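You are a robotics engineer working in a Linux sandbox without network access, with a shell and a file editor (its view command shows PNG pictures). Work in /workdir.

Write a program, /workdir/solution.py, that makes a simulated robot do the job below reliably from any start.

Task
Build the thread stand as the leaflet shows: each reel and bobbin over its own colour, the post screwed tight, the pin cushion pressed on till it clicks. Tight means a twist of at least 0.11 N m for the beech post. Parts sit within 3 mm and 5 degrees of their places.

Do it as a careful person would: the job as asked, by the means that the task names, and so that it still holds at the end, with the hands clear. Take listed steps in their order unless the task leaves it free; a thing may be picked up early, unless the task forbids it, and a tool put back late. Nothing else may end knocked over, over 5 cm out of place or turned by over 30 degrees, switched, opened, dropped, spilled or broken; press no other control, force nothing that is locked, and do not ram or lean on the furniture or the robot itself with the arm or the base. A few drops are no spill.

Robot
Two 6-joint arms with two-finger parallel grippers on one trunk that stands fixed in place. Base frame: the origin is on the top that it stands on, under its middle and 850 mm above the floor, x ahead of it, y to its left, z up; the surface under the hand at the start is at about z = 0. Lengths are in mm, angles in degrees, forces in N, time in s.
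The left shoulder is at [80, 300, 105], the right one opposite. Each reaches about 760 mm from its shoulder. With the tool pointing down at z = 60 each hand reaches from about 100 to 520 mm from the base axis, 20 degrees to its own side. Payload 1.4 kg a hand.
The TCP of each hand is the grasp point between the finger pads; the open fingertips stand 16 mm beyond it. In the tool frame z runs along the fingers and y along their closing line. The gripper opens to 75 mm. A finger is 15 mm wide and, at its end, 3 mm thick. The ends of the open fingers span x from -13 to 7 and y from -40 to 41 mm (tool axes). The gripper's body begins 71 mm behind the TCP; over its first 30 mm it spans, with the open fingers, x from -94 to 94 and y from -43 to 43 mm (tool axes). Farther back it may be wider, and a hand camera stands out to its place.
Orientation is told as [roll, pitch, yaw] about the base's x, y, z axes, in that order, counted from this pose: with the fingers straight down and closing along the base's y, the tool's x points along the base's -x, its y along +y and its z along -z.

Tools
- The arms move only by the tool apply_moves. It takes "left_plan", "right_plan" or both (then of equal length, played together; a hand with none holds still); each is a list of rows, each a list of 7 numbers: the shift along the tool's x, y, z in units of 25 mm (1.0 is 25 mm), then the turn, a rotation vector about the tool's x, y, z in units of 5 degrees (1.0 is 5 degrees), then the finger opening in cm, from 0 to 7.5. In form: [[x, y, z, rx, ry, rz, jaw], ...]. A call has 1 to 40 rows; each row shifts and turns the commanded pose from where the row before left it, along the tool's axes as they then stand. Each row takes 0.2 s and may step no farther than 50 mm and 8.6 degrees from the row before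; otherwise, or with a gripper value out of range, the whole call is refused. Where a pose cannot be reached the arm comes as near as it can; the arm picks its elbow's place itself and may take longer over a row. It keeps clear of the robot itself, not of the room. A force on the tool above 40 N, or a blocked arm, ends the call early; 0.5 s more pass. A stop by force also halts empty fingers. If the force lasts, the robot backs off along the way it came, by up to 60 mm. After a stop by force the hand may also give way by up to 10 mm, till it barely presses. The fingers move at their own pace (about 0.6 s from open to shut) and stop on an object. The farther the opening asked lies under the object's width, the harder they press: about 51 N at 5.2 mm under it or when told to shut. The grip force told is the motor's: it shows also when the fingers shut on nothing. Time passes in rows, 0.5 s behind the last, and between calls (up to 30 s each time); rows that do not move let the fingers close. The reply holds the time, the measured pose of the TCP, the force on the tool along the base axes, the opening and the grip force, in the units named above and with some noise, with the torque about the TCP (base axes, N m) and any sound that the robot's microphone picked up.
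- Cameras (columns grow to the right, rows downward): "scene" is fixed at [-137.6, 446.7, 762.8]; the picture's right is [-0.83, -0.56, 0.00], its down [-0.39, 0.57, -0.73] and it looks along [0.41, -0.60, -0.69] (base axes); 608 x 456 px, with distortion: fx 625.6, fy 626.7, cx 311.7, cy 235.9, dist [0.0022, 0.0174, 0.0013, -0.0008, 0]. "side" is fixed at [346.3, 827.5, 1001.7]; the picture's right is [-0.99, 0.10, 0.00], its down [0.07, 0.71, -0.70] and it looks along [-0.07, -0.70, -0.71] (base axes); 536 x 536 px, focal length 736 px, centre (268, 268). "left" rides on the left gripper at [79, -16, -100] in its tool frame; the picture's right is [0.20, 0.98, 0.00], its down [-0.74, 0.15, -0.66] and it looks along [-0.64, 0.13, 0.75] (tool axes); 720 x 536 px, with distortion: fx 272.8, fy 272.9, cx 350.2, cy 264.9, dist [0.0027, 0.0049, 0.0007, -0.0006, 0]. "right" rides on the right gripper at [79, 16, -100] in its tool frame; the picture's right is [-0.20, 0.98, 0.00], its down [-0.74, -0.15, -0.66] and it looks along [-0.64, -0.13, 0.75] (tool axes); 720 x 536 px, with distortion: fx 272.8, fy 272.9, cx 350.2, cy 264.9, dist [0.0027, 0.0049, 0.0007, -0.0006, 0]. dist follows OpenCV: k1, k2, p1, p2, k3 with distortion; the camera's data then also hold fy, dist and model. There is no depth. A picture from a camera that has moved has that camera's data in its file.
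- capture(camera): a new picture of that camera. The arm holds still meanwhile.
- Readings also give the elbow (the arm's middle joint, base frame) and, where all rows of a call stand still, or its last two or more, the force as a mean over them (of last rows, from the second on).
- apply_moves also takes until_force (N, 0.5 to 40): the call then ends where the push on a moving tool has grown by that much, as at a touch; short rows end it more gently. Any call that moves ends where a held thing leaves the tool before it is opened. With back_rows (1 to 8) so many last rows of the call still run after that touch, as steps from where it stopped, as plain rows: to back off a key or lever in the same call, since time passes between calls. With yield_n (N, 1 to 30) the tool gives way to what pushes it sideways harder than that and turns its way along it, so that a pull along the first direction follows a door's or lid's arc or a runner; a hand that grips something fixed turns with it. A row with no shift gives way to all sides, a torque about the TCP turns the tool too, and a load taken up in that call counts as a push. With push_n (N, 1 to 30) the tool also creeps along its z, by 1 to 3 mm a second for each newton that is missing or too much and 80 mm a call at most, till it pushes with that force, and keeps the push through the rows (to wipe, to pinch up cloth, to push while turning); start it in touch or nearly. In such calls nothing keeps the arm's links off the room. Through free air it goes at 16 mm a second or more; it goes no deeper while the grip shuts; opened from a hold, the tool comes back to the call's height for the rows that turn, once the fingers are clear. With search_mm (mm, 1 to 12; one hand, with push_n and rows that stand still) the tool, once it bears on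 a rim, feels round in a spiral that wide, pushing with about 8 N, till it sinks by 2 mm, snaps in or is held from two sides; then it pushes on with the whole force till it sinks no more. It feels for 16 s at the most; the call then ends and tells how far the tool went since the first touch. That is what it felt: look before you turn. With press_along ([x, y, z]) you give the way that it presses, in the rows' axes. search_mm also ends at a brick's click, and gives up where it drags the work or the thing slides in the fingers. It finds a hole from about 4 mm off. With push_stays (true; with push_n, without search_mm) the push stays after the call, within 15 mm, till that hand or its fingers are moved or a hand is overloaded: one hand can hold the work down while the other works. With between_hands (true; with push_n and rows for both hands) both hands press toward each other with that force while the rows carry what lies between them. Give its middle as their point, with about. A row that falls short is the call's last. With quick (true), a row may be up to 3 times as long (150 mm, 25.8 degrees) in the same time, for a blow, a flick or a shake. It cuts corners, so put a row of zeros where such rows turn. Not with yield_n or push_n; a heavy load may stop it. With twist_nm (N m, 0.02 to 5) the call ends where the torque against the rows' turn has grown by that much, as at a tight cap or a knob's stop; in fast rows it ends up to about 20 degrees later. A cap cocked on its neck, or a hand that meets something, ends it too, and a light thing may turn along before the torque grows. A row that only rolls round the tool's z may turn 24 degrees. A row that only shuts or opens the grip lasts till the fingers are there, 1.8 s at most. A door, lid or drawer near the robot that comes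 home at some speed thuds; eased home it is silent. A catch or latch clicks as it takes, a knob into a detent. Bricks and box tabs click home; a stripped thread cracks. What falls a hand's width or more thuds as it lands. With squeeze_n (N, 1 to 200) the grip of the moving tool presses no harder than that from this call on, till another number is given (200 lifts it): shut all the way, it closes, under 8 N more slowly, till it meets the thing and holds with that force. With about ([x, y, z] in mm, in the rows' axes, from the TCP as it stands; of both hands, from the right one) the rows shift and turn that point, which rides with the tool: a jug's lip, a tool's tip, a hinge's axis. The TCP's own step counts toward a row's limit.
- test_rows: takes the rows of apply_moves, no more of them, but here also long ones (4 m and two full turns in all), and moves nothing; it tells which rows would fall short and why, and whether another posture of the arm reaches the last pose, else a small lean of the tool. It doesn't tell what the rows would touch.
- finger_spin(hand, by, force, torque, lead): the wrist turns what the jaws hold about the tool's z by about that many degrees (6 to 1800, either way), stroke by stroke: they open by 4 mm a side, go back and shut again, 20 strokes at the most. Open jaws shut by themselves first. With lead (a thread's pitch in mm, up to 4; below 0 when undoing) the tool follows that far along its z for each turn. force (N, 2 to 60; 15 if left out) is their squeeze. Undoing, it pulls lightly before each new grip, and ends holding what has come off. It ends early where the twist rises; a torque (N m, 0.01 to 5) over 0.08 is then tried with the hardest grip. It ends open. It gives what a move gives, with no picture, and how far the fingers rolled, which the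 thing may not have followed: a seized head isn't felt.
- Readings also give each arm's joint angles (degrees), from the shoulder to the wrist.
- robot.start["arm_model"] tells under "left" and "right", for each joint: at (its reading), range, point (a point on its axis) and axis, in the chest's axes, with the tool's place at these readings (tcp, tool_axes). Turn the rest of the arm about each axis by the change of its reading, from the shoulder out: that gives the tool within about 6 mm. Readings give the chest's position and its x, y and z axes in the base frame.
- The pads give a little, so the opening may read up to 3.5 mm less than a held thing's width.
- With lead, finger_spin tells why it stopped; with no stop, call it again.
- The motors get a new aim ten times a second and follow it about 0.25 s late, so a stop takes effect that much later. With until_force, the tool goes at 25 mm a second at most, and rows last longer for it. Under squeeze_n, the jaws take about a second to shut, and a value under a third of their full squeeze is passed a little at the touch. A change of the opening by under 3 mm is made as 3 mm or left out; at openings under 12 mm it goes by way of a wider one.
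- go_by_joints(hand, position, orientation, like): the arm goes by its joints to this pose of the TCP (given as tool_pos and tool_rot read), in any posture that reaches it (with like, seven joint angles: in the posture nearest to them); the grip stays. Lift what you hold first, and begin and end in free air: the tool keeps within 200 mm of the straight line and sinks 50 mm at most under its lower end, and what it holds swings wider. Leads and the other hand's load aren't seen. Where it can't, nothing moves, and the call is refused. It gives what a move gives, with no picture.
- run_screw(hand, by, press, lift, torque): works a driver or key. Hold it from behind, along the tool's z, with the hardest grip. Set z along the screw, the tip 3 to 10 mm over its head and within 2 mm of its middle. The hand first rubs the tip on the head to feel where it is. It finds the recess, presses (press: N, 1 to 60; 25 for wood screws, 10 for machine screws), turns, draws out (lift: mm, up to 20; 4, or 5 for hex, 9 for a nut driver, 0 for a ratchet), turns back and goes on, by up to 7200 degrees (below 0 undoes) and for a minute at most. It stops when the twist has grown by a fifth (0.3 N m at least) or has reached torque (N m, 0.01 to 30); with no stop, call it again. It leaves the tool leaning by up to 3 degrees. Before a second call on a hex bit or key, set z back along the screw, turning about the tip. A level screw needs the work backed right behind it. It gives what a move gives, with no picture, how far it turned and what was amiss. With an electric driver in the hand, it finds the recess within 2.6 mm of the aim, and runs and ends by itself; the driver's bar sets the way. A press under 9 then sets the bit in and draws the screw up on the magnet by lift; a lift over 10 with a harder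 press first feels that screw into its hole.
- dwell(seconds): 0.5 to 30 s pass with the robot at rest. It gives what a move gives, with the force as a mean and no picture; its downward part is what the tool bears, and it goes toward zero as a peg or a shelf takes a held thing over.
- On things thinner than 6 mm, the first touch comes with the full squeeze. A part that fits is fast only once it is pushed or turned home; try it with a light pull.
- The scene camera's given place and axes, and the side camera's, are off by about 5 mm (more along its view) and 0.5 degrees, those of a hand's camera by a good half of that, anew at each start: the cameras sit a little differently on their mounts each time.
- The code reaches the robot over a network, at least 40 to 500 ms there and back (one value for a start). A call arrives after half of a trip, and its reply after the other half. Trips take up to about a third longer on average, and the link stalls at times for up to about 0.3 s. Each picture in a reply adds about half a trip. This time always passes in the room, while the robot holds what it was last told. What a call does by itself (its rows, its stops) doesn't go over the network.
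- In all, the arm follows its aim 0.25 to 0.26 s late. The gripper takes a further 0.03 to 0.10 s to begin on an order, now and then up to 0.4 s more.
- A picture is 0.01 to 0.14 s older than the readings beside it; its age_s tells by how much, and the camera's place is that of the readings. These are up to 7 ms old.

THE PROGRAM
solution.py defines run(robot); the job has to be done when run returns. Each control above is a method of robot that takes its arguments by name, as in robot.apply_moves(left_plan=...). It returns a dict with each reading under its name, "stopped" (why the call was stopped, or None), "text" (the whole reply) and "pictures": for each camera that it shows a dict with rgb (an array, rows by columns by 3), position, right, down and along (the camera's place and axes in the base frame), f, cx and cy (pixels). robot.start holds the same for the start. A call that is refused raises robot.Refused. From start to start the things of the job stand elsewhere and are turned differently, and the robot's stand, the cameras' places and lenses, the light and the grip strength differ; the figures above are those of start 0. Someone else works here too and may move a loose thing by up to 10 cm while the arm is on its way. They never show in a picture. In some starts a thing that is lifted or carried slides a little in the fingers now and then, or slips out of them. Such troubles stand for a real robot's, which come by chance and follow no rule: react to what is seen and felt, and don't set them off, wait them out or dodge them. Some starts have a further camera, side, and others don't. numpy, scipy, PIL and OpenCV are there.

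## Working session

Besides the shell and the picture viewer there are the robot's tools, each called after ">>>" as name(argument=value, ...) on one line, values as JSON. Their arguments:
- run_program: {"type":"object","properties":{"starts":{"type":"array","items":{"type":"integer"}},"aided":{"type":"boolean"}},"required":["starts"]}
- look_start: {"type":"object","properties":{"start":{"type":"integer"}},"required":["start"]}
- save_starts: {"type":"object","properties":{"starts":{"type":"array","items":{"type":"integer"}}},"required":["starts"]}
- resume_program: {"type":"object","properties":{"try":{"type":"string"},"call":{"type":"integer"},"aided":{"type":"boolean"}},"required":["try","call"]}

Start 0 reads:
t: 0.0
left_tool_pos: [397.7, 294.1, 106.9]
left_tool_rot: [-0.7, 0.7, 0.2]
left_ft_force: [0.3, 0.3, 0.4]
left_ft_torque: [-0.02, 0.03, 0.0]
left_grip_width: 75.0
left_gripper_force: 0.0
left_joint angles: [0.5, 25.2, 0.0, 77.9, 77.6, 89.3, 0.8]
left_elbow: [191.9, 298.9, 343.9]
right_tool_pos: [398.3, -293.9, 127.3]
right_tool_rot: [0.7, 0.2, -0.3]
right_ft_force: [0.3, 1.6, 0.5]
right_ft_torque: [0.04, 0.02, 0.0]
right_grip_width: 75.0
right_gripper_force: 0.1
right_joint angles: [0.6, 25.0, 0.0, 73.4, 81.7, 89.3, 0.9]
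right_elbow: [192.0, -299.0, 343.9]
chest position: [-0.0, -0.1, 105.1]
chest axes: [[1.0, 0.0, 0.0], [0.0, 1.0, 0.0], [0.0, 0.0, 1.0]]
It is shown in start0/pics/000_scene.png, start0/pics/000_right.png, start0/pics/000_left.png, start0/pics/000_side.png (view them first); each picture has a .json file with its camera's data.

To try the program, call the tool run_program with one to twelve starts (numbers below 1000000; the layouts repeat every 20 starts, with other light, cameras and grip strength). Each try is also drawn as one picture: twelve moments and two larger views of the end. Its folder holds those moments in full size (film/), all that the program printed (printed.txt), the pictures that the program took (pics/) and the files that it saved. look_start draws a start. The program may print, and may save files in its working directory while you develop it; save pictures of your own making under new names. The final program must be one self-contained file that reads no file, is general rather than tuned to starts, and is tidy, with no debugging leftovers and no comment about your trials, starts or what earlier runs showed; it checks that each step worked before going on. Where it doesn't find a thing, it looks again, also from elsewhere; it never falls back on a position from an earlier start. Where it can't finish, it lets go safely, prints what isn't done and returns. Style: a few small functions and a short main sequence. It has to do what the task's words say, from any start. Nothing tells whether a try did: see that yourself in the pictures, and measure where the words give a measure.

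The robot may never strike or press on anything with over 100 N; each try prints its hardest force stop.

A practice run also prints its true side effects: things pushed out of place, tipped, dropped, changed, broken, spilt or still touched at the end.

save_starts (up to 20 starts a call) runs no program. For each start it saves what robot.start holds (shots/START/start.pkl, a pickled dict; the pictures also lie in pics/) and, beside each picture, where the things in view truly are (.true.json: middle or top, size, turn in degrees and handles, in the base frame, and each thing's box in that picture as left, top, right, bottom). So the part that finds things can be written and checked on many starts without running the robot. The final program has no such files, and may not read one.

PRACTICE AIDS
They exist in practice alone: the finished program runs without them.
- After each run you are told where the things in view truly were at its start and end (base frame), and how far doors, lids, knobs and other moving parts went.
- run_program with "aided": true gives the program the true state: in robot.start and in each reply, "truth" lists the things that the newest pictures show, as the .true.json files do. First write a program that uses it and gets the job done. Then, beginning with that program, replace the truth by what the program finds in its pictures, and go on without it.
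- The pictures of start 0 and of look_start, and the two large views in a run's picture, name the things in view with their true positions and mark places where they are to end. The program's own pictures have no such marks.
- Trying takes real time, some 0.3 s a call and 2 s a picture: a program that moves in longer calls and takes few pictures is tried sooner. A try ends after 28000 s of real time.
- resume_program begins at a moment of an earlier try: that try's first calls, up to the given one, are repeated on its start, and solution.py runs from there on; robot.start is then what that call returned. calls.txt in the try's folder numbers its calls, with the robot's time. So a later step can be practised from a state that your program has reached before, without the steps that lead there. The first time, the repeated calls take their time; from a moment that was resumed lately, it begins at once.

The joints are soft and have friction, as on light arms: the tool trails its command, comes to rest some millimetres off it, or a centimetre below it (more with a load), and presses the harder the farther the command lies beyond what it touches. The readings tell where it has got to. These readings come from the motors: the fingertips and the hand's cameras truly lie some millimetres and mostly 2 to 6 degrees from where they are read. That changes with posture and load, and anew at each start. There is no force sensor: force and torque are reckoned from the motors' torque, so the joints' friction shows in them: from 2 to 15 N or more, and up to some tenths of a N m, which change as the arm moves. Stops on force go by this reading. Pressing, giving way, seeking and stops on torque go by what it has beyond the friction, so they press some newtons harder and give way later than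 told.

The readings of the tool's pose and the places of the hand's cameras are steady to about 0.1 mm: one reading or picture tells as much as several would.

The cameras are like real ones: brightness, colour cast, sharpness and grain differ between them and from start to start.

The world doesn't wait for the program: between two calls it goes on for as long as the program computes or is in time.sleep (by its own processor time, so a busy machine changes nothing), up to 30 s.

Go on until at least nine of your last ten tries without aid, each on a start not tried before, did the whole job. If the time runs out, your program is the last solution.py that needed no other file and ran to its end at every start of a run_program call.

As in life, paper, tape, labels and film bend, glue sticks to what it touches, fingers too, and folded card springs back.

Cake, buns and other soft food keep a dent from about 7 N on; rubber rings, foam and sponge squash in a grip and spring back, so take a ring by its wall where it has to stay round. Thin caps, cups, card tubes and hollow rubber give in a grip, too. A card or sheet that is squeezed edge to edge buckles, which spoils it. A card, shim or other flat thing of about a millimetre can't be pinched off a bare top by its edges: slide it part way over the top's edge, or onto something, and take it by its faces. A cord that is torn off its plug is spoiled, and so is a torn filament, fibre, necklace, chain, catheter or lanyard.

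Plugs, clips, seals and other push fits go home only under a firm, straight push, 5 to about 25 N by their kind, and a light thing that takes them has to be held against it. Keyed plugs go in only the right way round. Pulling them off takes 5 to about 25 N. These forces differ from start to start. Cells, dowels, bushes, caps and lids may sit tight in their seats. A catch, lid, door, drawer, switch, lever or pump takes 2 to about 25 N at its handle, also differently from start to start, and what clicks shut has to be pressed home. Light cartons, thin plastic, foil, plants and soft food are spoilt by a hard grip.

```bash
cd /workdir; ls -laR . | head -60; for f in start0/pics/*.json; do echo $f; cat $f; echo; done; nproc; free -g; python3 -V; python3 -c "import cv2, scipy, numpy; print(cv2.__version__, scipy.__version__, numpy.__version__)"; pip list 2>/dev/null
```

```text
.:
total 16
drwxr-xr-x  4 agent agent 4096 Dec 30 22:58 .
drwxr-xr-x 22 root  root  4096 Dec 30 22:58 ..
drwxr-xr-x  2 agent agent 4096 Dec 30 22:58 pics
drwxr-xr-x  3 agent agent 4096 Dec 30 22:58 start0

./pics:
total 8
drwxr-xr-x 2 agent agent 4096 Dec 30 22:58 .
drwxr-xr-x 4 agent agent 4096 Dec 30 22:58 ..

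./start0:
total 12
drwxr-xr-x 3 agent agent 4096 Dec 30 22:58 .
drwxr-xr-x 4 agent agent 4096 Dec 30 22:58 ..
drwxr-xr-x 2 agent agent 4096 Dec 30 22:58 pics

./start0/pics:
total 1952
drwxr-xr-x 2 agent agent   4096 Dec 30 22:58 .
drwxr-xr-x 3 agent agent   4096 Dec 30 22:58 ..
-rw-r--r-- 1 agent agent    273 Jan  1  1970 000_left.json
-rw-r--r-- 1 agent agent 602296 Jan  1  1970 000_left.png
-rw-r--r-- 1 agent agent    275 Jan  1  1970 000_right.json
-rw-r--r-- 1 agent agent 494734 Jan  1  1970 000_right.png
-rw-r--r-- 1 agent agent    272 Jan  1  1970 000_scene.json
-rw-r--r-- 1 agent agent 444446 Jan  1  1970 000_scene.png
-rw-r--r-- 1 agent agent    196 Jan  1  1970 000_side.json
-rw-r--r-- 1 agent agent 423548 Jan  1  1970 000_side.png
start0/pics/000_left.json
{"position": [319.5, 279.0, 207.8], "right": [-0.2076, 0.9781, -0.0101], "down": [0.7449, 0.1648, 0.6465], "along": [0.634, 0.1266, -0.7629], "f": 272.8, "cx": 350.2, "cy": 264.9, "fy": 272.9, "dist": [0.0027, 0.0049, 0.0007, -0.0006, 0], "model": "radial", "age_s": 0.138}
start0/pics/000_right.json
{"position": [320.8, -278.1, 227.8], "right": [0.2088, 0.9779, 0.0112], "down": [0.7389, -0.1652, 0.6532], "along": [0.6406, -0.1281, -0.7571], "f": 272.8, "cx": 350.2, "cy": 264.9, "fy": 272.9, "dist": [0.0027, 0.0049, 0.0007, -0.0006, 0], "model": "radial", "age_s": 0.107}
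start0/pics/000_scene.json
{"position": [-137.6, 446.7, 762.8], "right": [-0.826, -0.5637, 0.0], "down": [-0.387, 0.5671, -0.727], "along": [0.4098, -0.6005, -0.6866], "f": 625.6, "cx": 311.7, "cy": 235.9, "fy": 626.7, "dist": [0.0022, 0.0174, 0.0013, -0.0008, 0], "model": "radial", "age_s": 0.105}
start0/pics/000_side.json
{"position": [346.3, 827.5, 1001.7], "right": [-0.9949, 0.1004, 0.0], "down": [0.0716, 0.7098, -0.7008], "along": [-0.0703, -0.6972, -0.7134], "f": 736.3, "cx": 268.0, "cy": 268.0, "age_s": 0.113}
2
               total        used        free      shared  buff/cache   available
Mem:               3           0           3           0           0           3
Swap:              0           0           0
Python 3.13.15
4.12.0 1.16.1 2.3.5
```

View /workdir/start0/pics/000_scene.png

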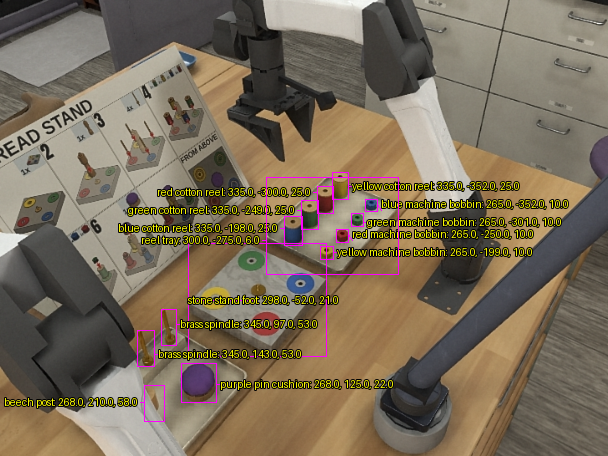

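View /workdir/start0/pics/000_right.png

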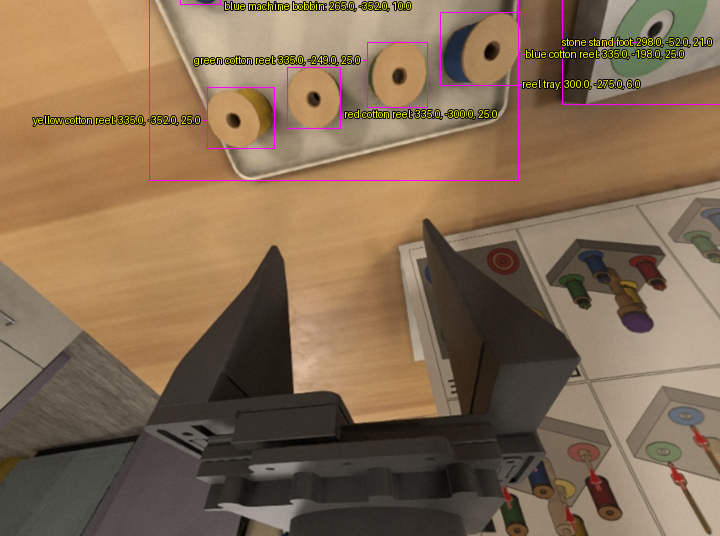

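View /workdir/start0/pics/000_left.png

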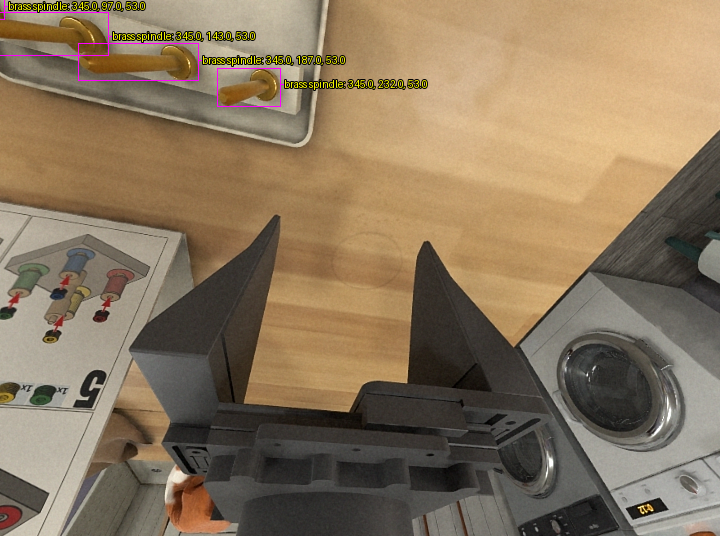

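View /workdir/start0/pics/000_side.png

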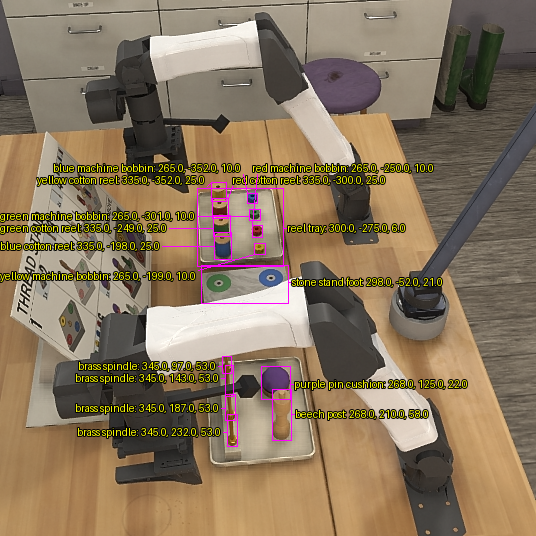

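>>> save_starts(starts=[0,1,2,3,4,5,6,7,8,9,10,11,12,13,14,15,16,17,18,19])

```text
shots/0: start.pkl, pics/000_scene.true.json, pics/000_right.true.json, pics/000_left.true.json, pics/000_side.true.json
shots/1: start.pkl, pics/000_scene.true.json, pics/000_right.true.json, pics/000_left.true.json, pics/000_side.true.json
shots/2: start.pkl, pics/000_scene.true.json, pics/000_right.true.json, pics/000_left.true.json, pics/000_side.true.json
shots/3: start.pkl, pics/000_scene.true.json, pics/000_right.true.json, pics/000_left.true.json, pics/000_side.true.json
shots/4: start.pkl, pics/000_scene.true.json, pics/000_right.true.json, pics/000_left.true.json, pics/000_side.true.json
shots/5: start.pkl, pics/000_scene.true.json, pics/000_right.true.json, pics/000_left.true.json, pics/000_side.true.json
shots/6: start.pkl, pics/000_scene.true.json, pics/000_right.true.json, pics/000_left.true.json, pics/000_side.true.json
shots/7: start.pkl, pics/000_scene.true.json, pics/000_right.true.json, pics/000_left.true.json, pics/000_side.true.json
shots/8: start.pkl, pics/000_scene.true.json, pics/000_right.true.json, pics/000_left.true.json, pics/000_side.true.json
shots/9: start.pkl, pics/000_scene.true.json, pics/000_right.true.json, pics/000_left.true.json, pics/000_side.true.json
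shots/10: start.pkl, pics/000_scene.true.json, pics/000_right.true.json, pics/000_left.true.json, pics/000_side.true.json
shots/11: start.pkl, pics/000_scene.true.json, pics/000_right.true.json, pics/000_left.true.json, pics/000_side.true.json
shots/12: start.pkl, pics/000_scene.true.json, pics/000_right.true.json, pics/000_left.true.json, pics/000_side.true.json
shots/13: start.pkl, pics/000_scene.true.json, pics/000_right.true.json, pics/000_left.true.json, pics/000_side.true.json
shots/14: start.pkl, pics/000_scene.true.json, pics/000_right.true.json, pics/000_left.true.json, pics/000_side.true.json
shots/15: start.pkl, pics/000_scene.true.json, pics/000_right.true.json, pics/000_left.true.json, pics/000_side.true.json
shots/16: start.pkl, pics/000_scene.true.json, pics/000_right.true.json, pics/000_left.true.json, pics/000_side.true.json
shots/17: start.pkl, pics/000_scene.true.json, pics/000_right.true.json, pics/000_left.true.json, pics/000_side.true.json
shots/18: start.pkl, pics/000_scene.true.json, pics/000_right.true.json, pics/000_left.true.json, pics/000_side.true.json
shots/19: start.pkl, pics/000_scene.true.json, pics/000_right.true.json, pics/000_left.true.json, pics/000_side.true.json
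```

```bash
cd /workdir; ls -R shots | head -40; ls pics | head
```

```text
shots:
0
1
10
11
12
13
14
15
16
17
18
19
2
3
4
5
6
7
8
9

shots/0:
pics
start.pkl

shots/0/pics:
000_left.json
000_left.png
000_left.true.json
000_right.json
000_right.png
000_right.true.json
000_scene.json
000_scene.png
000_scene.true.json
000_side.json
000_side.png
000_side.true.json
```

```bash
cd /workdir; for c in scene side left right; do echo == $c; cat shots/0/pics/000_$c.true.json; echo; done; python3 -c "
import pickle,numpy as np
d=pickle.load(open('shots/0/start.pkl','rb'))
for k,v in d.items():
    if k=='pictures':
        for c,p in v.items(): print(c,{a:(b if a!='rgb' else b.shape) for a,b in p.items()})
    else: print(k,repr(v))
"
```

```text
== scene
{"time_s": 0.0, "things": [{"name": "stone stand foot", "centre": [298.0, -52.0, 21.0], "size": [156.0, 156.0, 41.0], "yaw": -88.0, "tilt": 0, "foot_top_z": [0.0, 41.0], "box": [188, 243, 326, 356]}, {"name": "brass spindle", "centre": [345.0, 232.0, 53.0], "size": [15.0, 15.0, 89.0], "yaw": -90.0, "tilt": 0, "foot_top_z": [8.0, 97.0]}, {"name": "red cotton reel", "centre": [335.0, -300.0, 25.0], "size": [31.0, 31.0, 42.0], "yaw": -90.0, "tilt": 0, "foot_top_z": [4.0, 46.0], "box": [317, 186, 333, 213]}, {"name": "red machine bobbin", "centre": [265.0, -250.0, 10.0], "size": [21.0, 21.0, 12.0], "yaw": -90.0, "tilt": 0, "foot_top_z": [4.0, 16.0], "box": [336, 229, 348, 242]}, {"name": "brass spindle", "centre": [345.0, 187.0, 53.0], "size": [15.0, 15.0, 89.0], "yaw": -90.0, "tilt": 0, "foot_top_z": [8.0, 97.0]}, {"name": "blue cotton reel", "centre": [335.0, -198.0, 25.0], "size": [31.0, 31.0, 42.0], "yaw": -90.0, "tilt": 0, "foot_top_z": [4.0, 46.0], "box": [284, 216, 302, 245]}, {"name": "blue machine bobbin", "centre": [265.0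, -352.0, 10.0], "size": [21.0, 21.0, 12.0], "yaw": -90.0, "tilt": 0, "foot_top_z": [4.0, 16.0], "box": [365, 199, 377, 211]}, {"name": "brass spindle", "centre": [345.0, 143.0, 53.0], "size": [15.0, 15.0, 89.0], "yaw": -90.0, "tilt": 0, "foot_top_z": [8.0, 97.0], "box": [137, 330, 154, 366]}, {"name": "yellow cotton reel", "centre": [335.0, -352.0, 25.0], "size": [31.0, 31.0, 42.0], "yaw": -90.0, "tilt": 0, "foot_top_z": [4.0, 46.0], "box": [332, 172, 348, 199]}, {"name": "yellow machine bobbin", "centre": [265.0, -199.0, 10.0], "size": [21.0, 21.0, 12.0], "yaw": -90.0, "tilt": 0, "foot_top_z": [4.0, 16.0], "box": [320, 246, 333, 259]}, {"name": "brass spindle", "centre": [345.0, 97.0, 53.0], "size": [15.0, 15.0, 89.0], "yaw": -90.0, "tilt": 0, "foot_top_z": [8.0, 97.0], "box": [161, 309, 176, 345]}, {"name": "green cotton reel", "centre": [335.0, -249.0, 25.0], "size": [31.0, 31.0, 42.0], "yaw": -90.0, "tilt": 0, "foot_top_z": [4.0, 46.0], "box": [301, 200, 318, 229]}, {"name": "green machine bobbin", "centre": [265.0, -301.0, 10.0], "size": [21.0, 21.0, 12.0], "yaw": -90.0, "tilt": 0, "foot_top_z": [4.0, 16.0], "box": [351, 213, 363, 226]}, {"name": "beech post", "centre": [268.0, 210.0, 58.0], "size": [27.0, 27.0, 107.0], "yaw": -90.0, "tilt": 0, "foot_top_z": [4.0, 111.0], "box": [144, 385, 164, 421]}, {"name": "purple pin cushion", "centre": [268.0, 125.0, 22.0], "size": [47.0, 47.0, 36.0], "yaw": -90.0, "tilt": 0, "foot_top_z": [4.0, 40.0], "box": [181, 363, 216, 402]}, {"name": "reel tray", "centre": [300.0, -275.0, 6.0], "size": [210.0, 160.0, 12.0], "yaw": -90.0, "tilt": 0, "foot_top_z": [0.0, 12.0], "box": [266, 177, 398, 274]}]}
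== side
{"time_s": 0.0, "things": [{"name": "stone stand foot", "centre": [298.0, -52.0, 21.0], "size": [156.0, 156.0, 41.0], "yaw": -88.0, "tilt": 0, "foot_top_z": [0.0, 41.0], "box": [201, 265, 288, 303]}, {"name": "brass spindle", "centre": [345.0, 232.0, 53.0], "size": [15.0, 15.0, 89.0], "yaw": -90.0, "tilt": 0, "foot_top_z": [8.0, 97.0], "box": [227, 414, 237, 446]}, {"name": "red cotton reel", "centre": [335.0, -300.0, 25.0], "size": [31.0, 31.0, 42.0], "yaw": -90.0, "tilt": 0, "foot_top_z": [4.0, 46.0], "box": [212, 198, 228, 218]}, {"name": "red machine bobbin", "centre": [265.0, -250.0, 10.0], "size": [21.0, 21.0, 12.0], "yaw": -90.0, "tilt": 0, "foot_top_z": [4.0, 16.0], "box": [252, 225, 262, 237]}, {"name": "brass spindle", "centre": [345.0, 187.0, 53.0], "size": [15.0, 15.0, 89.0], "yaw": -90.0, "tilt": 0, "foot_top_z": [8.0, 97.0], "box": [225, 394, 235, 420]}, {"name": "blue cotton reel", "centre": [335.0, -198.0, 25.0], "size": [31.0, 31.0, 42.0], "yaw": -90.0, "tilt": 0, "foot_top_z": [4.0, 46.0], "box": [214, 232, 231, 259]}, {"name": "blue machine bobbin", "centre": [265.0, -352.0, 10.0], "size": [21.0, 21.0, 12.0], "yaw": -90.0, "tilt": 0, "foot_top_z": [4.0, 16.0], "box": [247, 193, 257, 203]}, {"name": "brass spindle", "centre": [345.0, 143.0, 53.0], "size": [15.0, 15.0, 89.0], "yaw": -90.0, "tilt": 0, "foot_top_z": [8.0, 97.0], "box": [225, 365, 233, 396]}, {"name": "yellow cotton reel", "centre": [335.0, -352.0, 25.0], "size": [31.0, 31.0, 42.0], "yaw": -90.0, "tilt": 0, "foot_top_z": [4.0, 46.0], "box": [211, 182, 226, 201]}, {"name": "yellow machine bobbin", "centre": [265.0, -199.0, 10.0], "size": [21.0, 21.0, 12.0], "yaw": -90.0, "tilt": 0, "foot_top_z": [4.0, 16.0], "box": [254, 243, 265, 254]}, {"name": "brass spindle", "centre": [345.0, 97.0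, 53.0], "size": [15.0, 15.0, 89.0], "yaw": -90.0, "tilt": 0, "foot_top_z": [8.0, 97.0], "box": [222, 356, 231, 373]}, {"name": "green cotton reel", "centre": [335.0, -249.0, 25.0], "size": [31.0, 31.0, 42.0], "yaw": -90.0, "tilt": 0, "foot_top_z": [4.0, 46.0], "box": [213, 215, 230, 236]}, {"name": "green machine bobbin", "centre": [265.0, -301.0, 10.0], "size": [21.0, 21.0, 12.0], "yaw": -90.0, "tilt": 0, "foot_top_z": [4.0, 16.0], "box": [249, 209, 260, 220]}, {"name": "beech post", "centre": [268.0, 210.0, 58.0], "size": [27.0, 27.0, 107.0], "yaw": -90.0, "tilt": 0, "foot_top_z": [4.0, 111.0], "box": [272, 389, 291, 440]}, {"name": "purple pin cushion", "centre": [268.0, 125.0, 22.0], "size": [47.0, 47.0, 36.0], "yaw": -90.0, "tilt": 0, "foot_top_z": [4.0, 40.0], "box": [261, 366, 290, 399]}, {"name": "reel tray", "centre": [300.0, -275.0, 6.0], "size": [210.0, 160.0, 12.0], "yaw": -90.0, "tilt": 0, "foot_top_z": [0.0, 12.0], "box": [197, 188, 283, 266]}]}
== left
{"time_s": 0.0, "things": [{"name": "stone stand foot", "centre": [298.0, -52.0, 21.0], "size": [156.0, 156.0, 41.0], "yaw": -88.0, "tilt": 0, "foot_top_z": [0.0, 41.0]}, {"name": "brass spindle", "centre": [345.0, 232.0, 53.0], "size": [15.0, 15.0, 89.0], "yaw": -90.0, "tilt": 0, "foot_top_z": [8.0, 97.0], "box": [217, 68, 280, 106]}, {"name": "red cotton reel", "centre": [335.0, -300.0, 25.0], "size": [31.0, 31.0, 42.0], "yaw": -90.0, "tilt": 0, "foot_top_z": [4.0, 46.0]}, {"name": "red machine bobbin", "centre": [265.0, -250.0, 10.0], "size": [21.0, 21.0, 12.0], "yaw": -90.0, "tilt": 0, "foot_top_z": [4.0, 16.0]}, {"name": "brass spindle", "centre": [345.0, 187.0, 53.0], "size": [15.0, 15.0, 89.0], "yaw": -90.0, "tilt": 0, "foot_top_z": [8.0, 97.0], "box": [78, 43, 198, 80]}, {"name": "blue cotton reel",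 "centre": [335.0, -198.0, 25.0], "size": [31.0, 31.0, 42.0], "yaw": -90.0, "tilt": 0, "foot_top_z": [4.0, 46.0]}, {"name": "blue machine bobbin", "centre": [265.0, -352.0, 10.0], "size": [21.0, 21.0, 12.0], "yaw": -90.0, "tilt": 0, "foot_top_z": [4.0, 16.0]}, {"name": "brass spindle", "centre": [345.0, 143.0, 53.0], "size": [15.0, 15.0, 89.0], "yaw": -90.0, "tilt": 0, "foot_top_z": [8.0, 97.0], "box": [-29, 12, 108, 55]}, {"name": "yellow cotton reel", "centre": [335.0, -352.0, 25.0], "size": [31.0, 31.0, 42.0], "yaw": -90.0, "tilt": 0, "foot_top_z": [4.0, 46.0]}, {"name": "yellow machine bobbin", "centre": [265.0, -199.0, 10.0], "size": [21.0, 21.0, 12.0], "yaw": -90.0, "tilt": 0, "foot_top_z": [4.0, 16.0]}, {"name": "brass spindle", "centre": [345.0, 97.0, 53.0], "size": [15.0, 15.0, 89.0], "yaw": -90.0, "tilt": 0, "foot_top_z": [8.0, 97.0], "box": [-31, -15, 4, 19]}, {"name": "green cotton reel", "centre": [335.0, -249.0, 25.0], "size": [31.0, 31.0, 42.0], "yaw": -90.0, "tilt": 0, "foot_top_z": [4.0, 46.0]}, {"name": "green machine bobbin", "centre": [265.0, -301.0, 10.0], "size": [21.0, 21.0, 12.0], "yaw": -90.0, "tilt": 0, "foot_top_z": [4.0, 16.0]}, {"name": "beech post", "centre": [268.0, 210.0, 58.0], "size": [27.0, 27.0, 107.0], "yaw": -90.0, "tilt": 0, "foot_top_z": [4.0, 111.0]}, {"name": "purple pin cushion", "centre": [268.0, 125.0, 22.0], "size": [47.0, 47.0, 36.0], "yaw": -90.0, "tilt": 0, "foot_top_z": [4.0, 40.0]}, {"name": "reel tray", "centre": [300.0, -275.0, 6.0], "size": [210.0, 160.0, 12.0], "yaw": -90.0, "tilt": 0, "foot_top_z": [0.0, 12.0]}]}
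== right
{"time_s": 0.0, "things": [{"name": "stone stand foot", "centre": [298.0, -52.0, 21.0], "size": [156.0, 156.0, 41.0], "yaw": -88.0, "tilt": 0, "foot_top_z": [0.0, 41.0], "box": [562, -19, 729, 104]}, {"name": "brass spindle", "centre": [345.0, 232.0, 53.0], "size": [15.0, 15.0, 89.0], "yaw": -90.0, "tilt": 0, "foot_top_z": [8.0, 97.0]}, {"name": "red cotton reel", "centre": [335.0, -300.0, 25.0], "size": [31.0, 31.0, 42.0], "yaw": -90.0, "tilt": 0, "foot_top_z": [4.0, 46.0], "box": [287, 67, 340, 128]}, {"name": "red machine bobbin", "centre": [265.0, -250.0, 10.0], "size": [21.0, 21.0, 12.0], "yaw": -90.0, "tilt": 0, "foot_top_z": [4.0, 16.0]}, {"name": "brass spindle", "centre": [345.0, 187.0, 53.0], "size": [15.0, 15.0, 89.0], "yaw": -90.0, "tilt": 0, "foot_top_z": [8.0, 97.0]}, {"name": "blue cotton reel", "centre": [335.0, -198.0, 25.0], "size": [31.0, 31.0, 42.0], "yaw": -90.0, "tilt": 0, "foot_top_z": [4.0, 46.0], "box": [440, 12, 521, 85]}, {"name": "blue machine bobbin", "centre": [265.0, -352.0, 10.0], "size": [21.0, 21.0, 12.0], "yaw": -90.0, "tilt": 0, "foot_top_z": [4.0, 16.0], "box": [180, -11, 220, 4]}, {"name": "brass spindle", "centre": [345.0, 143.0, 53.0], "size": [15.0, 15.0, 89.0], "yaw": -90.0, "tilt": 0, "foot_top_z": [8.0, 97.0]}, {"name": "yellow cotton reel", "centre": [335.0, -352.0, 25.0], "size": [31.0, 31.0, 42.0], "yaw": -90.0, "tilt": 0, "foot_top_z": [4.0, 46.0], "box": [207, 87, 274, 148]}, {"name": "yellow machine bobbin", "centre": [265.0, -199.0, 10.0], "size": [21.0, 21.0, 12.0], "yaw": -90.0, "tilt": 0, "foot_top_z": [4.0, 16.0]}, {"name": "brass spindle", "centre": [345.0, 97.0, 53.0], "size": [15.0, 15.0, 89.0], "yaw": -90.0, "tilt": 0, "foot_top_z": [8.0, 97.0]}, {"name": "green cotton reel", "centre": [335.0, -249.0, 25.0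], "size": [31.0, 31.0, 42.0], "yaw": -90.0, "tilt": 0, "foot_top_z": [4.0, 46.0], "box": [367, 42, 427, 107]}, {"name": "green machine bobbin", "centre": [265.0, -301.0, 10.0], "size": [21.0, 21.0, 12.0], "yaw": -90.0, "tilt": 0, "foot_top_z": [4.0, 16.0]}, {"name": "beech post", "centre": [268.0, 210.0, 58.0], "size": [27.0, 27.0, 107.0], "yaw": -90.0, "tilt": 0, "foot_top_z": [4.0, 111.0]}, {"name": "purple pin cushion", "centre": [268.0, 125.0, 22.0], "size": [47.0, 47.0, 36.0], "yaw": -90.0, "tilt": 0, "foot_top_z": [4.0, 40.0]}, {"name": "reel tray", "centre": [300.0, -275.0, 6.0], "size": [210.0, 160.0, 12.0], "yaw": -90.0, "tilt": 0, "foot_top_z": [0.0, 12.0], "box": [149, -12, 518, 180]}]}
stopped None
text 't: 0.0\nleft_tool_pos: [397.7, 294.1, 106.9]\nleft_tool_rot: [-0.7, 0.7, 0.2]\nleft_ft_force: [0.3, 0.3, 0.4]\nleft_ft_torque: [-0.02, 0.03, 0.0]\nleft_grip_width: 75.0\nleft_gripper_force: 0.0\nleft_joint angles: [0.5, 25.2, 0.0, 77.9, 77.6, 89.3, 0.8]\nleft_elbow: [191.9, 298.9, 343.9]\nright_tool_pos: [398.3, -293.9, 127.3]\nright_tool_rot: [0.7, 0.2, -0.3]\nright_ft_force: [0.3, 1.6, 0.5]\nright_ft_torque: [0.04, 0.02, 0.0]\nright_grip_width: 75.0\nright_gripper_force: 0.1\nright_joint angles: [0.6, 25.0, 0.0, 73.4, 81.7, 89.3, 0.9]\nright_elbow: [192.0, -299.0, 343.9]\nchest position: [-0.0, -0.1, 105.1]\nchest axes: [[1.0, 0.0, 0.0], [0.0, 1.0, 0.0], [0.0, 0.0, 1.0]]'
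t 0.0
left_tool_pos [397.7, 294.1, 106.9]
left_tool_rot [-0.7, 0.7, 0.2]
left_ft_force [0.3, 0.3, 0.4]
left_ft_torque [-0.02, 0.03, 0.0]
left_grip_width 75.0
left_gripper_force 0.0
left_joint angles [0.5, 25.2, 0.0, 77.9, 77.6, 89.3, 0.8]
left_elbow [191.9, 298.9, 343.9]
right_tool_pos [398.3, -293.9, 127.3]
right_tool_rot [0.7, 0.2, -0.3]
right_ft_force [0.3, 1.6, 0.5]
right_ft_torque [0.04, 0.02, 0.0]
right_grip_width 75.0
right_gripper_force 0.1
right_joint angles [0.6, 25.0, 0.0, 73.4, 81.7, 89.3, 0.9]
right_elbow [192.0, -299.0, 343.9]
chest position [-0.0, -0.1, 105.1]
chest axes [[1.0, 0.0, 0.0], [0.0, 1.0, 0.0], [0.0, 0.0, 1.0]]
scene {'position': array([-137.6,  446.7,  762.8]), 'right': array([-0.826 , -0.5637,  0.    ]), 'down': array([-0.387 ,  0.5671, -0.727 ]), 'along': array([ 0.4098, -0.6005, -0.6866]), 'f': 625.6, 'cx': 311.7, 'cy': 235.9, 'fy': 626.7, 'dist': array([ 0.0022,  0.0174,  0.0013, -0.0008,  0.    ]), 'model': 'radial', 'age_s': 0.105, 'rgb': (456, 608, 3)}
right {'position': array([ 320.8, -278.1,  227.8]), 'right': array([0.2088, 0.9779, 0.0112]), 'down': array([ 0.7389, -0.1652,  0.6532]), 'along': array([ 0.6406, -0.1281, -0.7571]), 'f': 272.8, 'cx': 350.2, 'cy': 264.9, 'fy': 272.9, 'dist': array([ 0.0027,  0.0049,  0.0007, -0.0006,  0.    ]), 'model': 'radial', 'age_s': 0.107, 'rgb': (536, 720, 3)}
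left {'position': array([319.5, 279. , 207.8]), 'right': array([-0.2076,  0.9781, -0.0101]), 'down': array([0.7449, 0.1648, 0.6465]), 'along': array([ 0.634 ,  0.1266, -0.7629]), 'f': 272.8, 'cx': 350.2, 'cy': 264.9, 'fy': 272.9, 'dist': array([ 0.0027,  0.0049,  0.0007, -0.0006,  0.    ]), 'model': 'radial', 'age_s': 0.138, 'rgb': (536, 720, 3)}
side {'position': array([ 346.3,  827.5, 1001.7]), 'right': array([-0.9949,  0.1004,  0.    ]), 'down': array([ 0.0716,  0.7098, -0.7008]), 'along': array([-0.0703, -0.6972, -0.7134]), 'f': 736.3, 'cx': 268.0, 'cy': 268.0, 'age_s': 0.113, 'rgb': (536, 536, 3)}
arm_model {'left': {'at': [0.53, 25.17, 0.0, 77.95, 77.56, 89.27, 0.78], 'range': [[-148.0, 173.0], [-88.0, 118.0], [0.0, 0.0], [2.0, 175.0], [-88.0, 88.0], [2.0, 178.0], [-118.0, 118.0]], 'point': [[60.0, 300.0, -40.9], [80.0, 299.8, 0.0], [80.0, 299.8, 0.0], [192.3, 298.7, 239.0], [444.5, 296.4, 241.8], [483.1, 296.1, 167.3], [443.2, 296.0, 132.5]], 'axis': [[0.0, 0.0, -1.0], [0.0093, 1.0, 0.0], [0.0, 0.0, 0.0], [0.0093, 1.0, 0.0], [0.0093, 1.0, 0.0], [0.9999, -0.0093, -0.0119], [0.0121, 0.0126, 0.9998]], 'slides': [False, False, False, False, False, False, False], 'tcp': [397.6, 294.1, 2.0], 'tool_axes': [[-0.9999, -0.0043, 0.0121], [-0.0045, 0.9999, -0.0126], [-0.0121, -0.0126, -0.9998]]}, 'right': {'at': [0.57, 25.03, 0.0, 73.44, 81.7, 89.31, 0.89], 'range': [[-148.0, 173.0], [-88.0, 118.0], [0.0, 0.0], [2.0, 175.0], [-88.0, 88.0], [2.0, 178.0], [-118.0, 118.0]], 'point': [[60.0, -300.0, -40.9], [80.0, -299.8, 0.0], [80.0, -299.8, 0.0], [191.7, -298.7, 239.3], [442.8, -296.2, 262.5], [482.1, -295.8, 188.4], [442.5, -295.8, 153.2]], 'axis': [[0.0, 0.0, 1.0], [-0.0099, 1.0, 0.0], [0.0, 0.0, 0.0], [-0.0099, 1.0, 0.0], [-0.0099, 1.0, 0.0], [-0.9999, -0.0099, 0.0029], [-0.003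, 0.012, -0.9999]], 'slides': [False, False, False, False, False, False, False], 'tcp': [398.1, -294.0, 22.4], 'tool_axes': [[-1.0, 0.0056, 0.0031], [0.0057, 0.9999, 0.012], [-0.003, 0.012, -0.9999]]}}
```

```bash
cd /workdir; mkdir -p v; cat > mont.py <<'E'
import sys,cv2,numpy as np
def mont(files,cols,out,scale=1.0):
    ims=[cv2.imread(f) if isinstance(f,str) else f for f in files]
    ims=[cv2.resize(i,None,fx=scale,fy=scale,interpolation=cv2.INTER_AREA if scale<1 else cv2.INTER_CUBIC) for i in ims if i is not None]
    h=max(i.shape[0] for i in ims);w=max(i.shape[1] for i in ims)
    rows=(len(ims)+cols-1)//cols
    M=np.zeros((rows*h,cols*w,3),np.uint8)
    for k,i in enumerate(ims):
        M[k//cols*h:k//cols*h+i.shape[0],k%cols*w:k%cols*w+i.shape[1]]=i
    cv2.imwrite(out,M)
if __name__=='__main__':
    mont(sys.argv[4:],int(sys.argv[1]),sys.argv[3],float(sys.argv[2]))
E
python3 mont.py 3 1 v/a.png shots/{0,1,2,3,4,5,6,7,8}/pics/000_scene.png
python3 mont.py 3 1 v/b.png shots/{9,10,11,12,13,14,15,16,17,18,19}/pics/000_scene.png
python3 - <<'E'
import json,pickle
for s in range(20):
    t=json.load(open(f'shots/{s}/pics/000_scene.true.json'))['things']
    d=pickle.load(open(f'shots/{s}/start.pkl','rb'))
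    print(s,list(d['pictures']), d['left_tool_pos'],d['right_tool_pos'],d['chest position'], d['pictures']['scene']['position'])
    print('   ',' | '.join(f"{x['name']} {[int(c) for c in x['centre']]} {[int(c) for c in x['size']]} {int(x['yaw'])}" for x in t if 'foot' in x['name'] or 'post' in x['name'] or 'cush' in x['name'] or 'tray' in x['name']))
    print('   ',set((x['name'].split()[-1],tuple(x['size'])) for x in t if 'spindle' in x['name'] or 'bobbin' in x['name'] or 'reel' in x['name'][-5:]), len(t))
E
```

```text
0 ['scene', 'right', 'left', 'side'] [397.7, 294.1, 106.9] [398.3, -293.9, 127.3] [-0.0, -0.1, 105.1] [-137.6  446.7  762.8]
    stone stand foot [298, -52, 21] [156, 156, 41] -88 | beech post [268, 210, 58] [27, 27, 107] -90 | purple pin cushion [268, 125, 22] [47, 47, 36] -90 | reel tray [300, -275, 6] [210, 160, 12] -90
    {('reel', (31.0, 31.0, 42.0)), ('spindle', (15.0, 15.0, 89.0)), ('bobbin', (21.0, 21.0, 12.0))} 16
1 ['scene', 'right', 'left', 'side'] [397.6, 294.2, 115.0] [398.4, -295.0, 122.1] [0.0, 0.1, 105.1] [815.4  78.5 792.8]
    stone stand foot [304, -59, 21] [156, 156, 41] -94 | beech post [268, 210, 58] [27, 27, 107] -90 | purple pin cushion [268, 125, 22] [47, 47, 36] -90 | reel tray [295, -277, 6] [210, 160, 12] -89
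    {('reel', (31.0, 31.0, 42.0)), ('spindle', (15.0, 15.0, 89.0)), ('bobbin', (21.0, 21.0, 12.0))} 16
2 ['scene', 'right', 'left', 'side'] [398.1, 294.5, 110.7] [399.6, -295.3, 127.2] [0.1, -0.1, 105.0] [811.8 316.5 697.5]
    stone stand foot [304, -64, 21] [156, 156, 41] -85 | beech post [268, 210, 58] [27, 27, 107] -90 | purple pin cushion [268, 125, 22] [47, 47, 36] -90 | reel tray [300, -275, 6] [210, 160, 12] -90
    {('reel', (31.0, 31.0, 42.0)), ('spindle', (15.0, 15.0, 89.0)), ('bobbin', (21.0, 21.0, 12.0))} 16
3 ['scene', 'right', 'left', 'side'] [397.9, 294.6, 114.3] [398.8, -293.8, 122.2] [0.0, 0.1, 105.2] [681.6 235.3 852.1]
    stone stand foot [299, -69, 21] [156, 156, 41] -93 | beech post [268, 210, 58] [27, 27, 107] -90 | purple pin cushion [268, 125, 22] [47, 47, 36] -90 | reel tray [300, -275, 6] [210, 160, 12] -90
    {('reel', (31.0, 31.0, 42.0)), ('spindle', (15.0, 15.0, 89.0)), ('bobbin', (21.0, 21.0, 12.0))} 16
4 ['scene', 'right', 'left', 'side'] [398.1, 294.5, 110.9] [185.8, -627.5, 117.6] [0.2, -0.1, 105.0] [ -9.  354.9 923.8]
    stone stand foot [310, -146, 21] [156, 156, 41] -88 | beech post [261, 114, 58] [27, 27, 107] -88 | purple pin cushion [263, 29, 22] [47, 47, 36] -88 | spindle tray [294, 70, 13] [190, 160, 26] -88
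    {('reel', (31.0, 31.0, 42.0)), ('spindle', (15.0, 15.0, 89.0)), ('bobbin', (21.0, 21.0, 12.0)), ('tray', (190.0, 160.0, 26.0))} 16
5 ['scene', 'right', 'left', 'side'] [397.4, 294.8, 114.4] [398.5, -295.1, 121.8] [0.1, -0.0, 104.9] [-91.4 317.3 875.6]
    stone stand foot [300, -73, 21] [156, 156, 41] -87 | beech post [268, 210, 58] [27, 27, 107] -90 | purple pin cushion [268, 125, 22] [47, 47, 36] -90 | reel tray [300, -275, 6] [210, 160, 12] -90
    {('reel', (31.0, 31.0, 42.0)), ('spindle', (15.0, 15.0, 89.0)), ('bobbin', (21.0, 21.0, 12.0))} 16
6 ['scene', 'right', 'left', 'side'] [397.6, 294.5, 113.5] [398.2, -295.5, 121.6] [-0.0, -0.0, 104.9] [-284.6 -894.4  825.8]
    stone stand foot [302, -69, 21] [156, 156, 41] -85 | beech post [268, 210, 58] [27, 27, 107] -90 | purple pin cushion [268, 125, 22] [47, 47, 36] -90 | reel tray [300, -275, 6] [210, 160, 12] -90
    {('reel', (31.0, 31.0, 42.0)), ('spindle', (15.0, 15.0, 89.0)), ('bobbin', (21.0, 21.0, 12.0))} 16
7 ['scene', 'right', 'left', 'side'] [397.9, 295.0, 114.6] [397.6, -294.6, 122.1] [-0.0, 0.0, 105.0] [811.4 106.7 791.9]
    stone stand foot [307, -63, 21] [156, 156, 41] -86 | beech post [268, 210, 58] [27, 27, 107] -90 | purple pin cushion [268, 125, 22] [47, 47, 36] -90 | reel tray [300, -275, 6] [210, 160, 12] -90
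    {('reel', (31.0, 31.0, 42.0)), ('spindle', (15.0, 15.0, 89.0)), ('bobbin', (21.0, 21.0, 12.0))} 16
8 ['scene', 'right', 'left', 'side'] [397.2, 293.7, 106.8] [398.0, -294.9, 121.2] [0.0, 0.1, 105.0] [837.1 126.7 759.6]
    stone stand foot [297, -51, 21] [156, 156, 41] -83 | beech post [268, 210, 58] [27, 27, 107] -90 | purple pin cushion [268, 125, 22] [47, 47, 36] -90 | reel tray [300, -275, 6] [210, 160, 12] -90
    {('reel', (31.0, 31.0, 42.0)), ('spindle', (15.0, 15.0, 89.0)), ('bobbin', (21.0, 21.0, 12.0))} 16
9 ['scene', 'right', 'left', 'side'] [397.1, 294.7, 114.2] [398.1, -294.5, 121.5] [0.1, 0.1, 105.1] [-166.2  357.8  810. ]
    stone stand foot [309, -51, 21] [156, 156, 41] -86 | beech post [268, 210, 58] [27, 27, 107] -90 | purple pin cushion [268, 125, 22] [47, 47, 36] -90 | reel tray [300, -275, 6] [210, 160, 12] -90
    {('reel', (31.0, 31.0, 42.0)), ('spindle', (15.0, 15.0, 89.0)), ('bobbin', (21.0, 21.0, 12.0))} 16
10 ['scene', 'right', 'left', 'side'] [397.5, 294.1, 114.2] [398.7, -294.6, 122.0] [0.1, -0.0, 105.1] [-208.4  471.3  693.9]
    stone stand foot [303, -118, 21] [156, 156, 41] -96 | beech post [268, 160, 58] [27, 27, 107] -90 | purple pin cushion [268, 75, 22] [47, 47, 36] -90 | reel tray [300, -325, 6] [210, 160, 12] -90
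    {('reel', (31.0, 31.0, 42.0)), ('spindle', (15.0, 15.0, 89.0)), ('bobbin', (21.0, 21.0, 12.0))} 16
11 ['scene', 'right', 'left', 'side'] [397.9, 294.1, 118.9] [397.2, -294.9, 125.6] [-0.1, 0.0, 104.8] [750.2 216.2 809. ]
    stone stand foot [308, -70, 21] [156, 156, 41] -87 | beech post [268, 210, 58] [27, 27, 107] -90 | purple pin cushion [268, 125, 22] [47, 47, 36] -90 | reel tray [300, -275, 6] [210, 160, 12] -90
    {('reel', (31.0, 31.0, 42.0)), ('spindle', (15.0, 15.0, 89.0)), ('bobbin', (21.0, 21.0, 12.0))} 16
12 ['scene', 'right', 'left', 'side'] [397.4, 294.7, 106.0] [397.9, -294.2, 122.2] [0.2, -0.1, 105.1] [-170.4  410.2  770.5]
    stone stand foot [292, -50, 21] [156, 156, 41] -89 | beech post [268, 210, 58] [27, 27, 107] -90 | purple pin cushion [268, 125, 22] [47, 47, 36] -90 | reel tray [300, -275, 6] [210, 160, 12] -90
    {('reel', (31.0, 31.0, 42.0)), ('spindle', (15.0, 15.0, 89.0)), ('bobbin', (21.0, 21.0, 12.0))} 16
13 ['scene', 'right', 'left', 'side'] [397.4, 295.0, 113.8] [398.6, -295.5, 122.1] [0.1, 0.0, 104.9] [851.3 327.6 641.5]
    stone stand foot [296, -64, 21] [156, 156, 41] -94 | beech post [268, 210, 58] [27, 27, 107] -90 | purple pin cushion [268, 125, 22] [47, 47, 36] -90 | reel tray [300, -275, 6] [210, 160, 12] -90
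    {('reel', (31.0, 31.0, 42.0)), ('spindle', (15.0, 15.0, 89.0)), ('bobbin', (21.0, 21.0, 12.0))} 16
14 ['scene', 'right', 'left', 'side'] [398.0, 294.7, 114.2] [398.2, -294.5, 121.7] [-0.0, -0.1, 104.9] [805.8 349.3 680.1]
    stone stand foot [311, -71, 21] [156, 156, 41] -93 | beech post [268, 210, 58] [27, 27, 107] -90 | purple pin cushion [268, 125, 22] [47, 47, 36] -90 | reel tray [300, -275, 6] [210, 160, 12] -90
    {('reel', (31.0, 31.0, 42.0)), ('spindle', (15.0, 15.0, 89.0)), ('bobbin', (21.0, 21.0, 12.0))} 16
15 ['scene', 'right', 'left', 'side'] [398.0, 294.7, 114.3] [398.2, -294.8, 122.1] [-0.0, 0.2, 105.1] [-107.5  321.2  865.2]
    stone stand foot [294, -60, 21] [156, 156, 41] -87 | beech post [268, 210, 58] [27, 27, 107] -90 | purple pin cushion [268, 125, 22] [47, 47, 36] -90 | reel tray [300, -275, 6] [210, 160, 12] -90
    {('reel', (31.0, 31.0, 42.0)), ('spindle', (15.0, 15.0, 89.0)), ('bobbin', (21.0, 21.0, 12.0))} 16
16 ['scene', 'right', 'left', 'side'] [397.8, 294.3, 114.6] [398.4, -294.2, 121.8] [-0.1, -0.1, 104.9] [-211.1  409.1  740.6]
    stone stand foot [300, -50, 21] [156, 156, 41] -90 | beech post [268, 210, 58] [27, 27, 107] -90 | purple pin cushion [268, 125, 22] [47, 47, 36] -90 | reel tray [300, -275, 6] [210, 160, 12] -90
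    {('reel', (31.0, 31.0, 42.0)), ('spindle', (15.0, 15.0, 89.0)), ('bobbin', (21.0, 21.0, 12.0))} 16
17 ['scene', 'right', 'left', 'side'] [397.6, 294.0, 114.0] [398.6, -294.1, 121.5] [-0.1, 0.0, 104.7] [723.8   4.8 877.1]
    stone stand foot [300, -50, 21] [156, 156, 41] -90 | beech post [268, 210, 58] [27, 27, 107] -90 | purple pin cushion [268, 125, 22] [47, 47, 36] -90 | reel tray [300, -275, 6] [210, 160, 12] -90
    {('reel', (31.0, 31.0, 42.0)), ('spindle', (15.0, 15.0, 89.0)), ('bobbin', (21.0, 21.0, 12.0))} 16
18 ['scene', 'right', 'left', 'side'] [397.9, 294.2, 119.6] [396.8, -294.8, 126.4] [0.1, -0.1, 105.0] [805.2  82.2 802.3]
    stone stand foot [300, -50, 21] [156, 156, 41] -90 | beech post [268, 210, 58] [27, 27, 107] -90 | purple pin cushion [268, 125, 22] [47, 47, 36] -90 | reel tray [300, -275, 6] [210, 160, 12] -90
    {('reel', (31.0, 31.0, 42.0)), ('spindle', (15.0, 15.0, 89.0)), ('bobbin', (21.0, 21.0, 12.0))} 16
19 ['scene', 'right', 'left', 'side'] [396.9, 294.2, 122.5] [398.1, -294.4, 123.5] [0.1, 0.2, 105.2] [695.1 169.9 866.2]
    stone stand foot [300, -50, 21] [156, 156, 41] -90 | beech post [268, 210, 58] [27, 27, 107] -90 | purple pin cushion [268, 125, 22] [47, 47, 36] -90 | reel tray [300, -275, 6] [210, 160, 12] -90
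    {('reel', (31.0, 31.0, 42.0)), ('spindle', (15.0, 15.0, 89.0)), ('bobbin', (21.0, 21.0, 12.0))} 16
```

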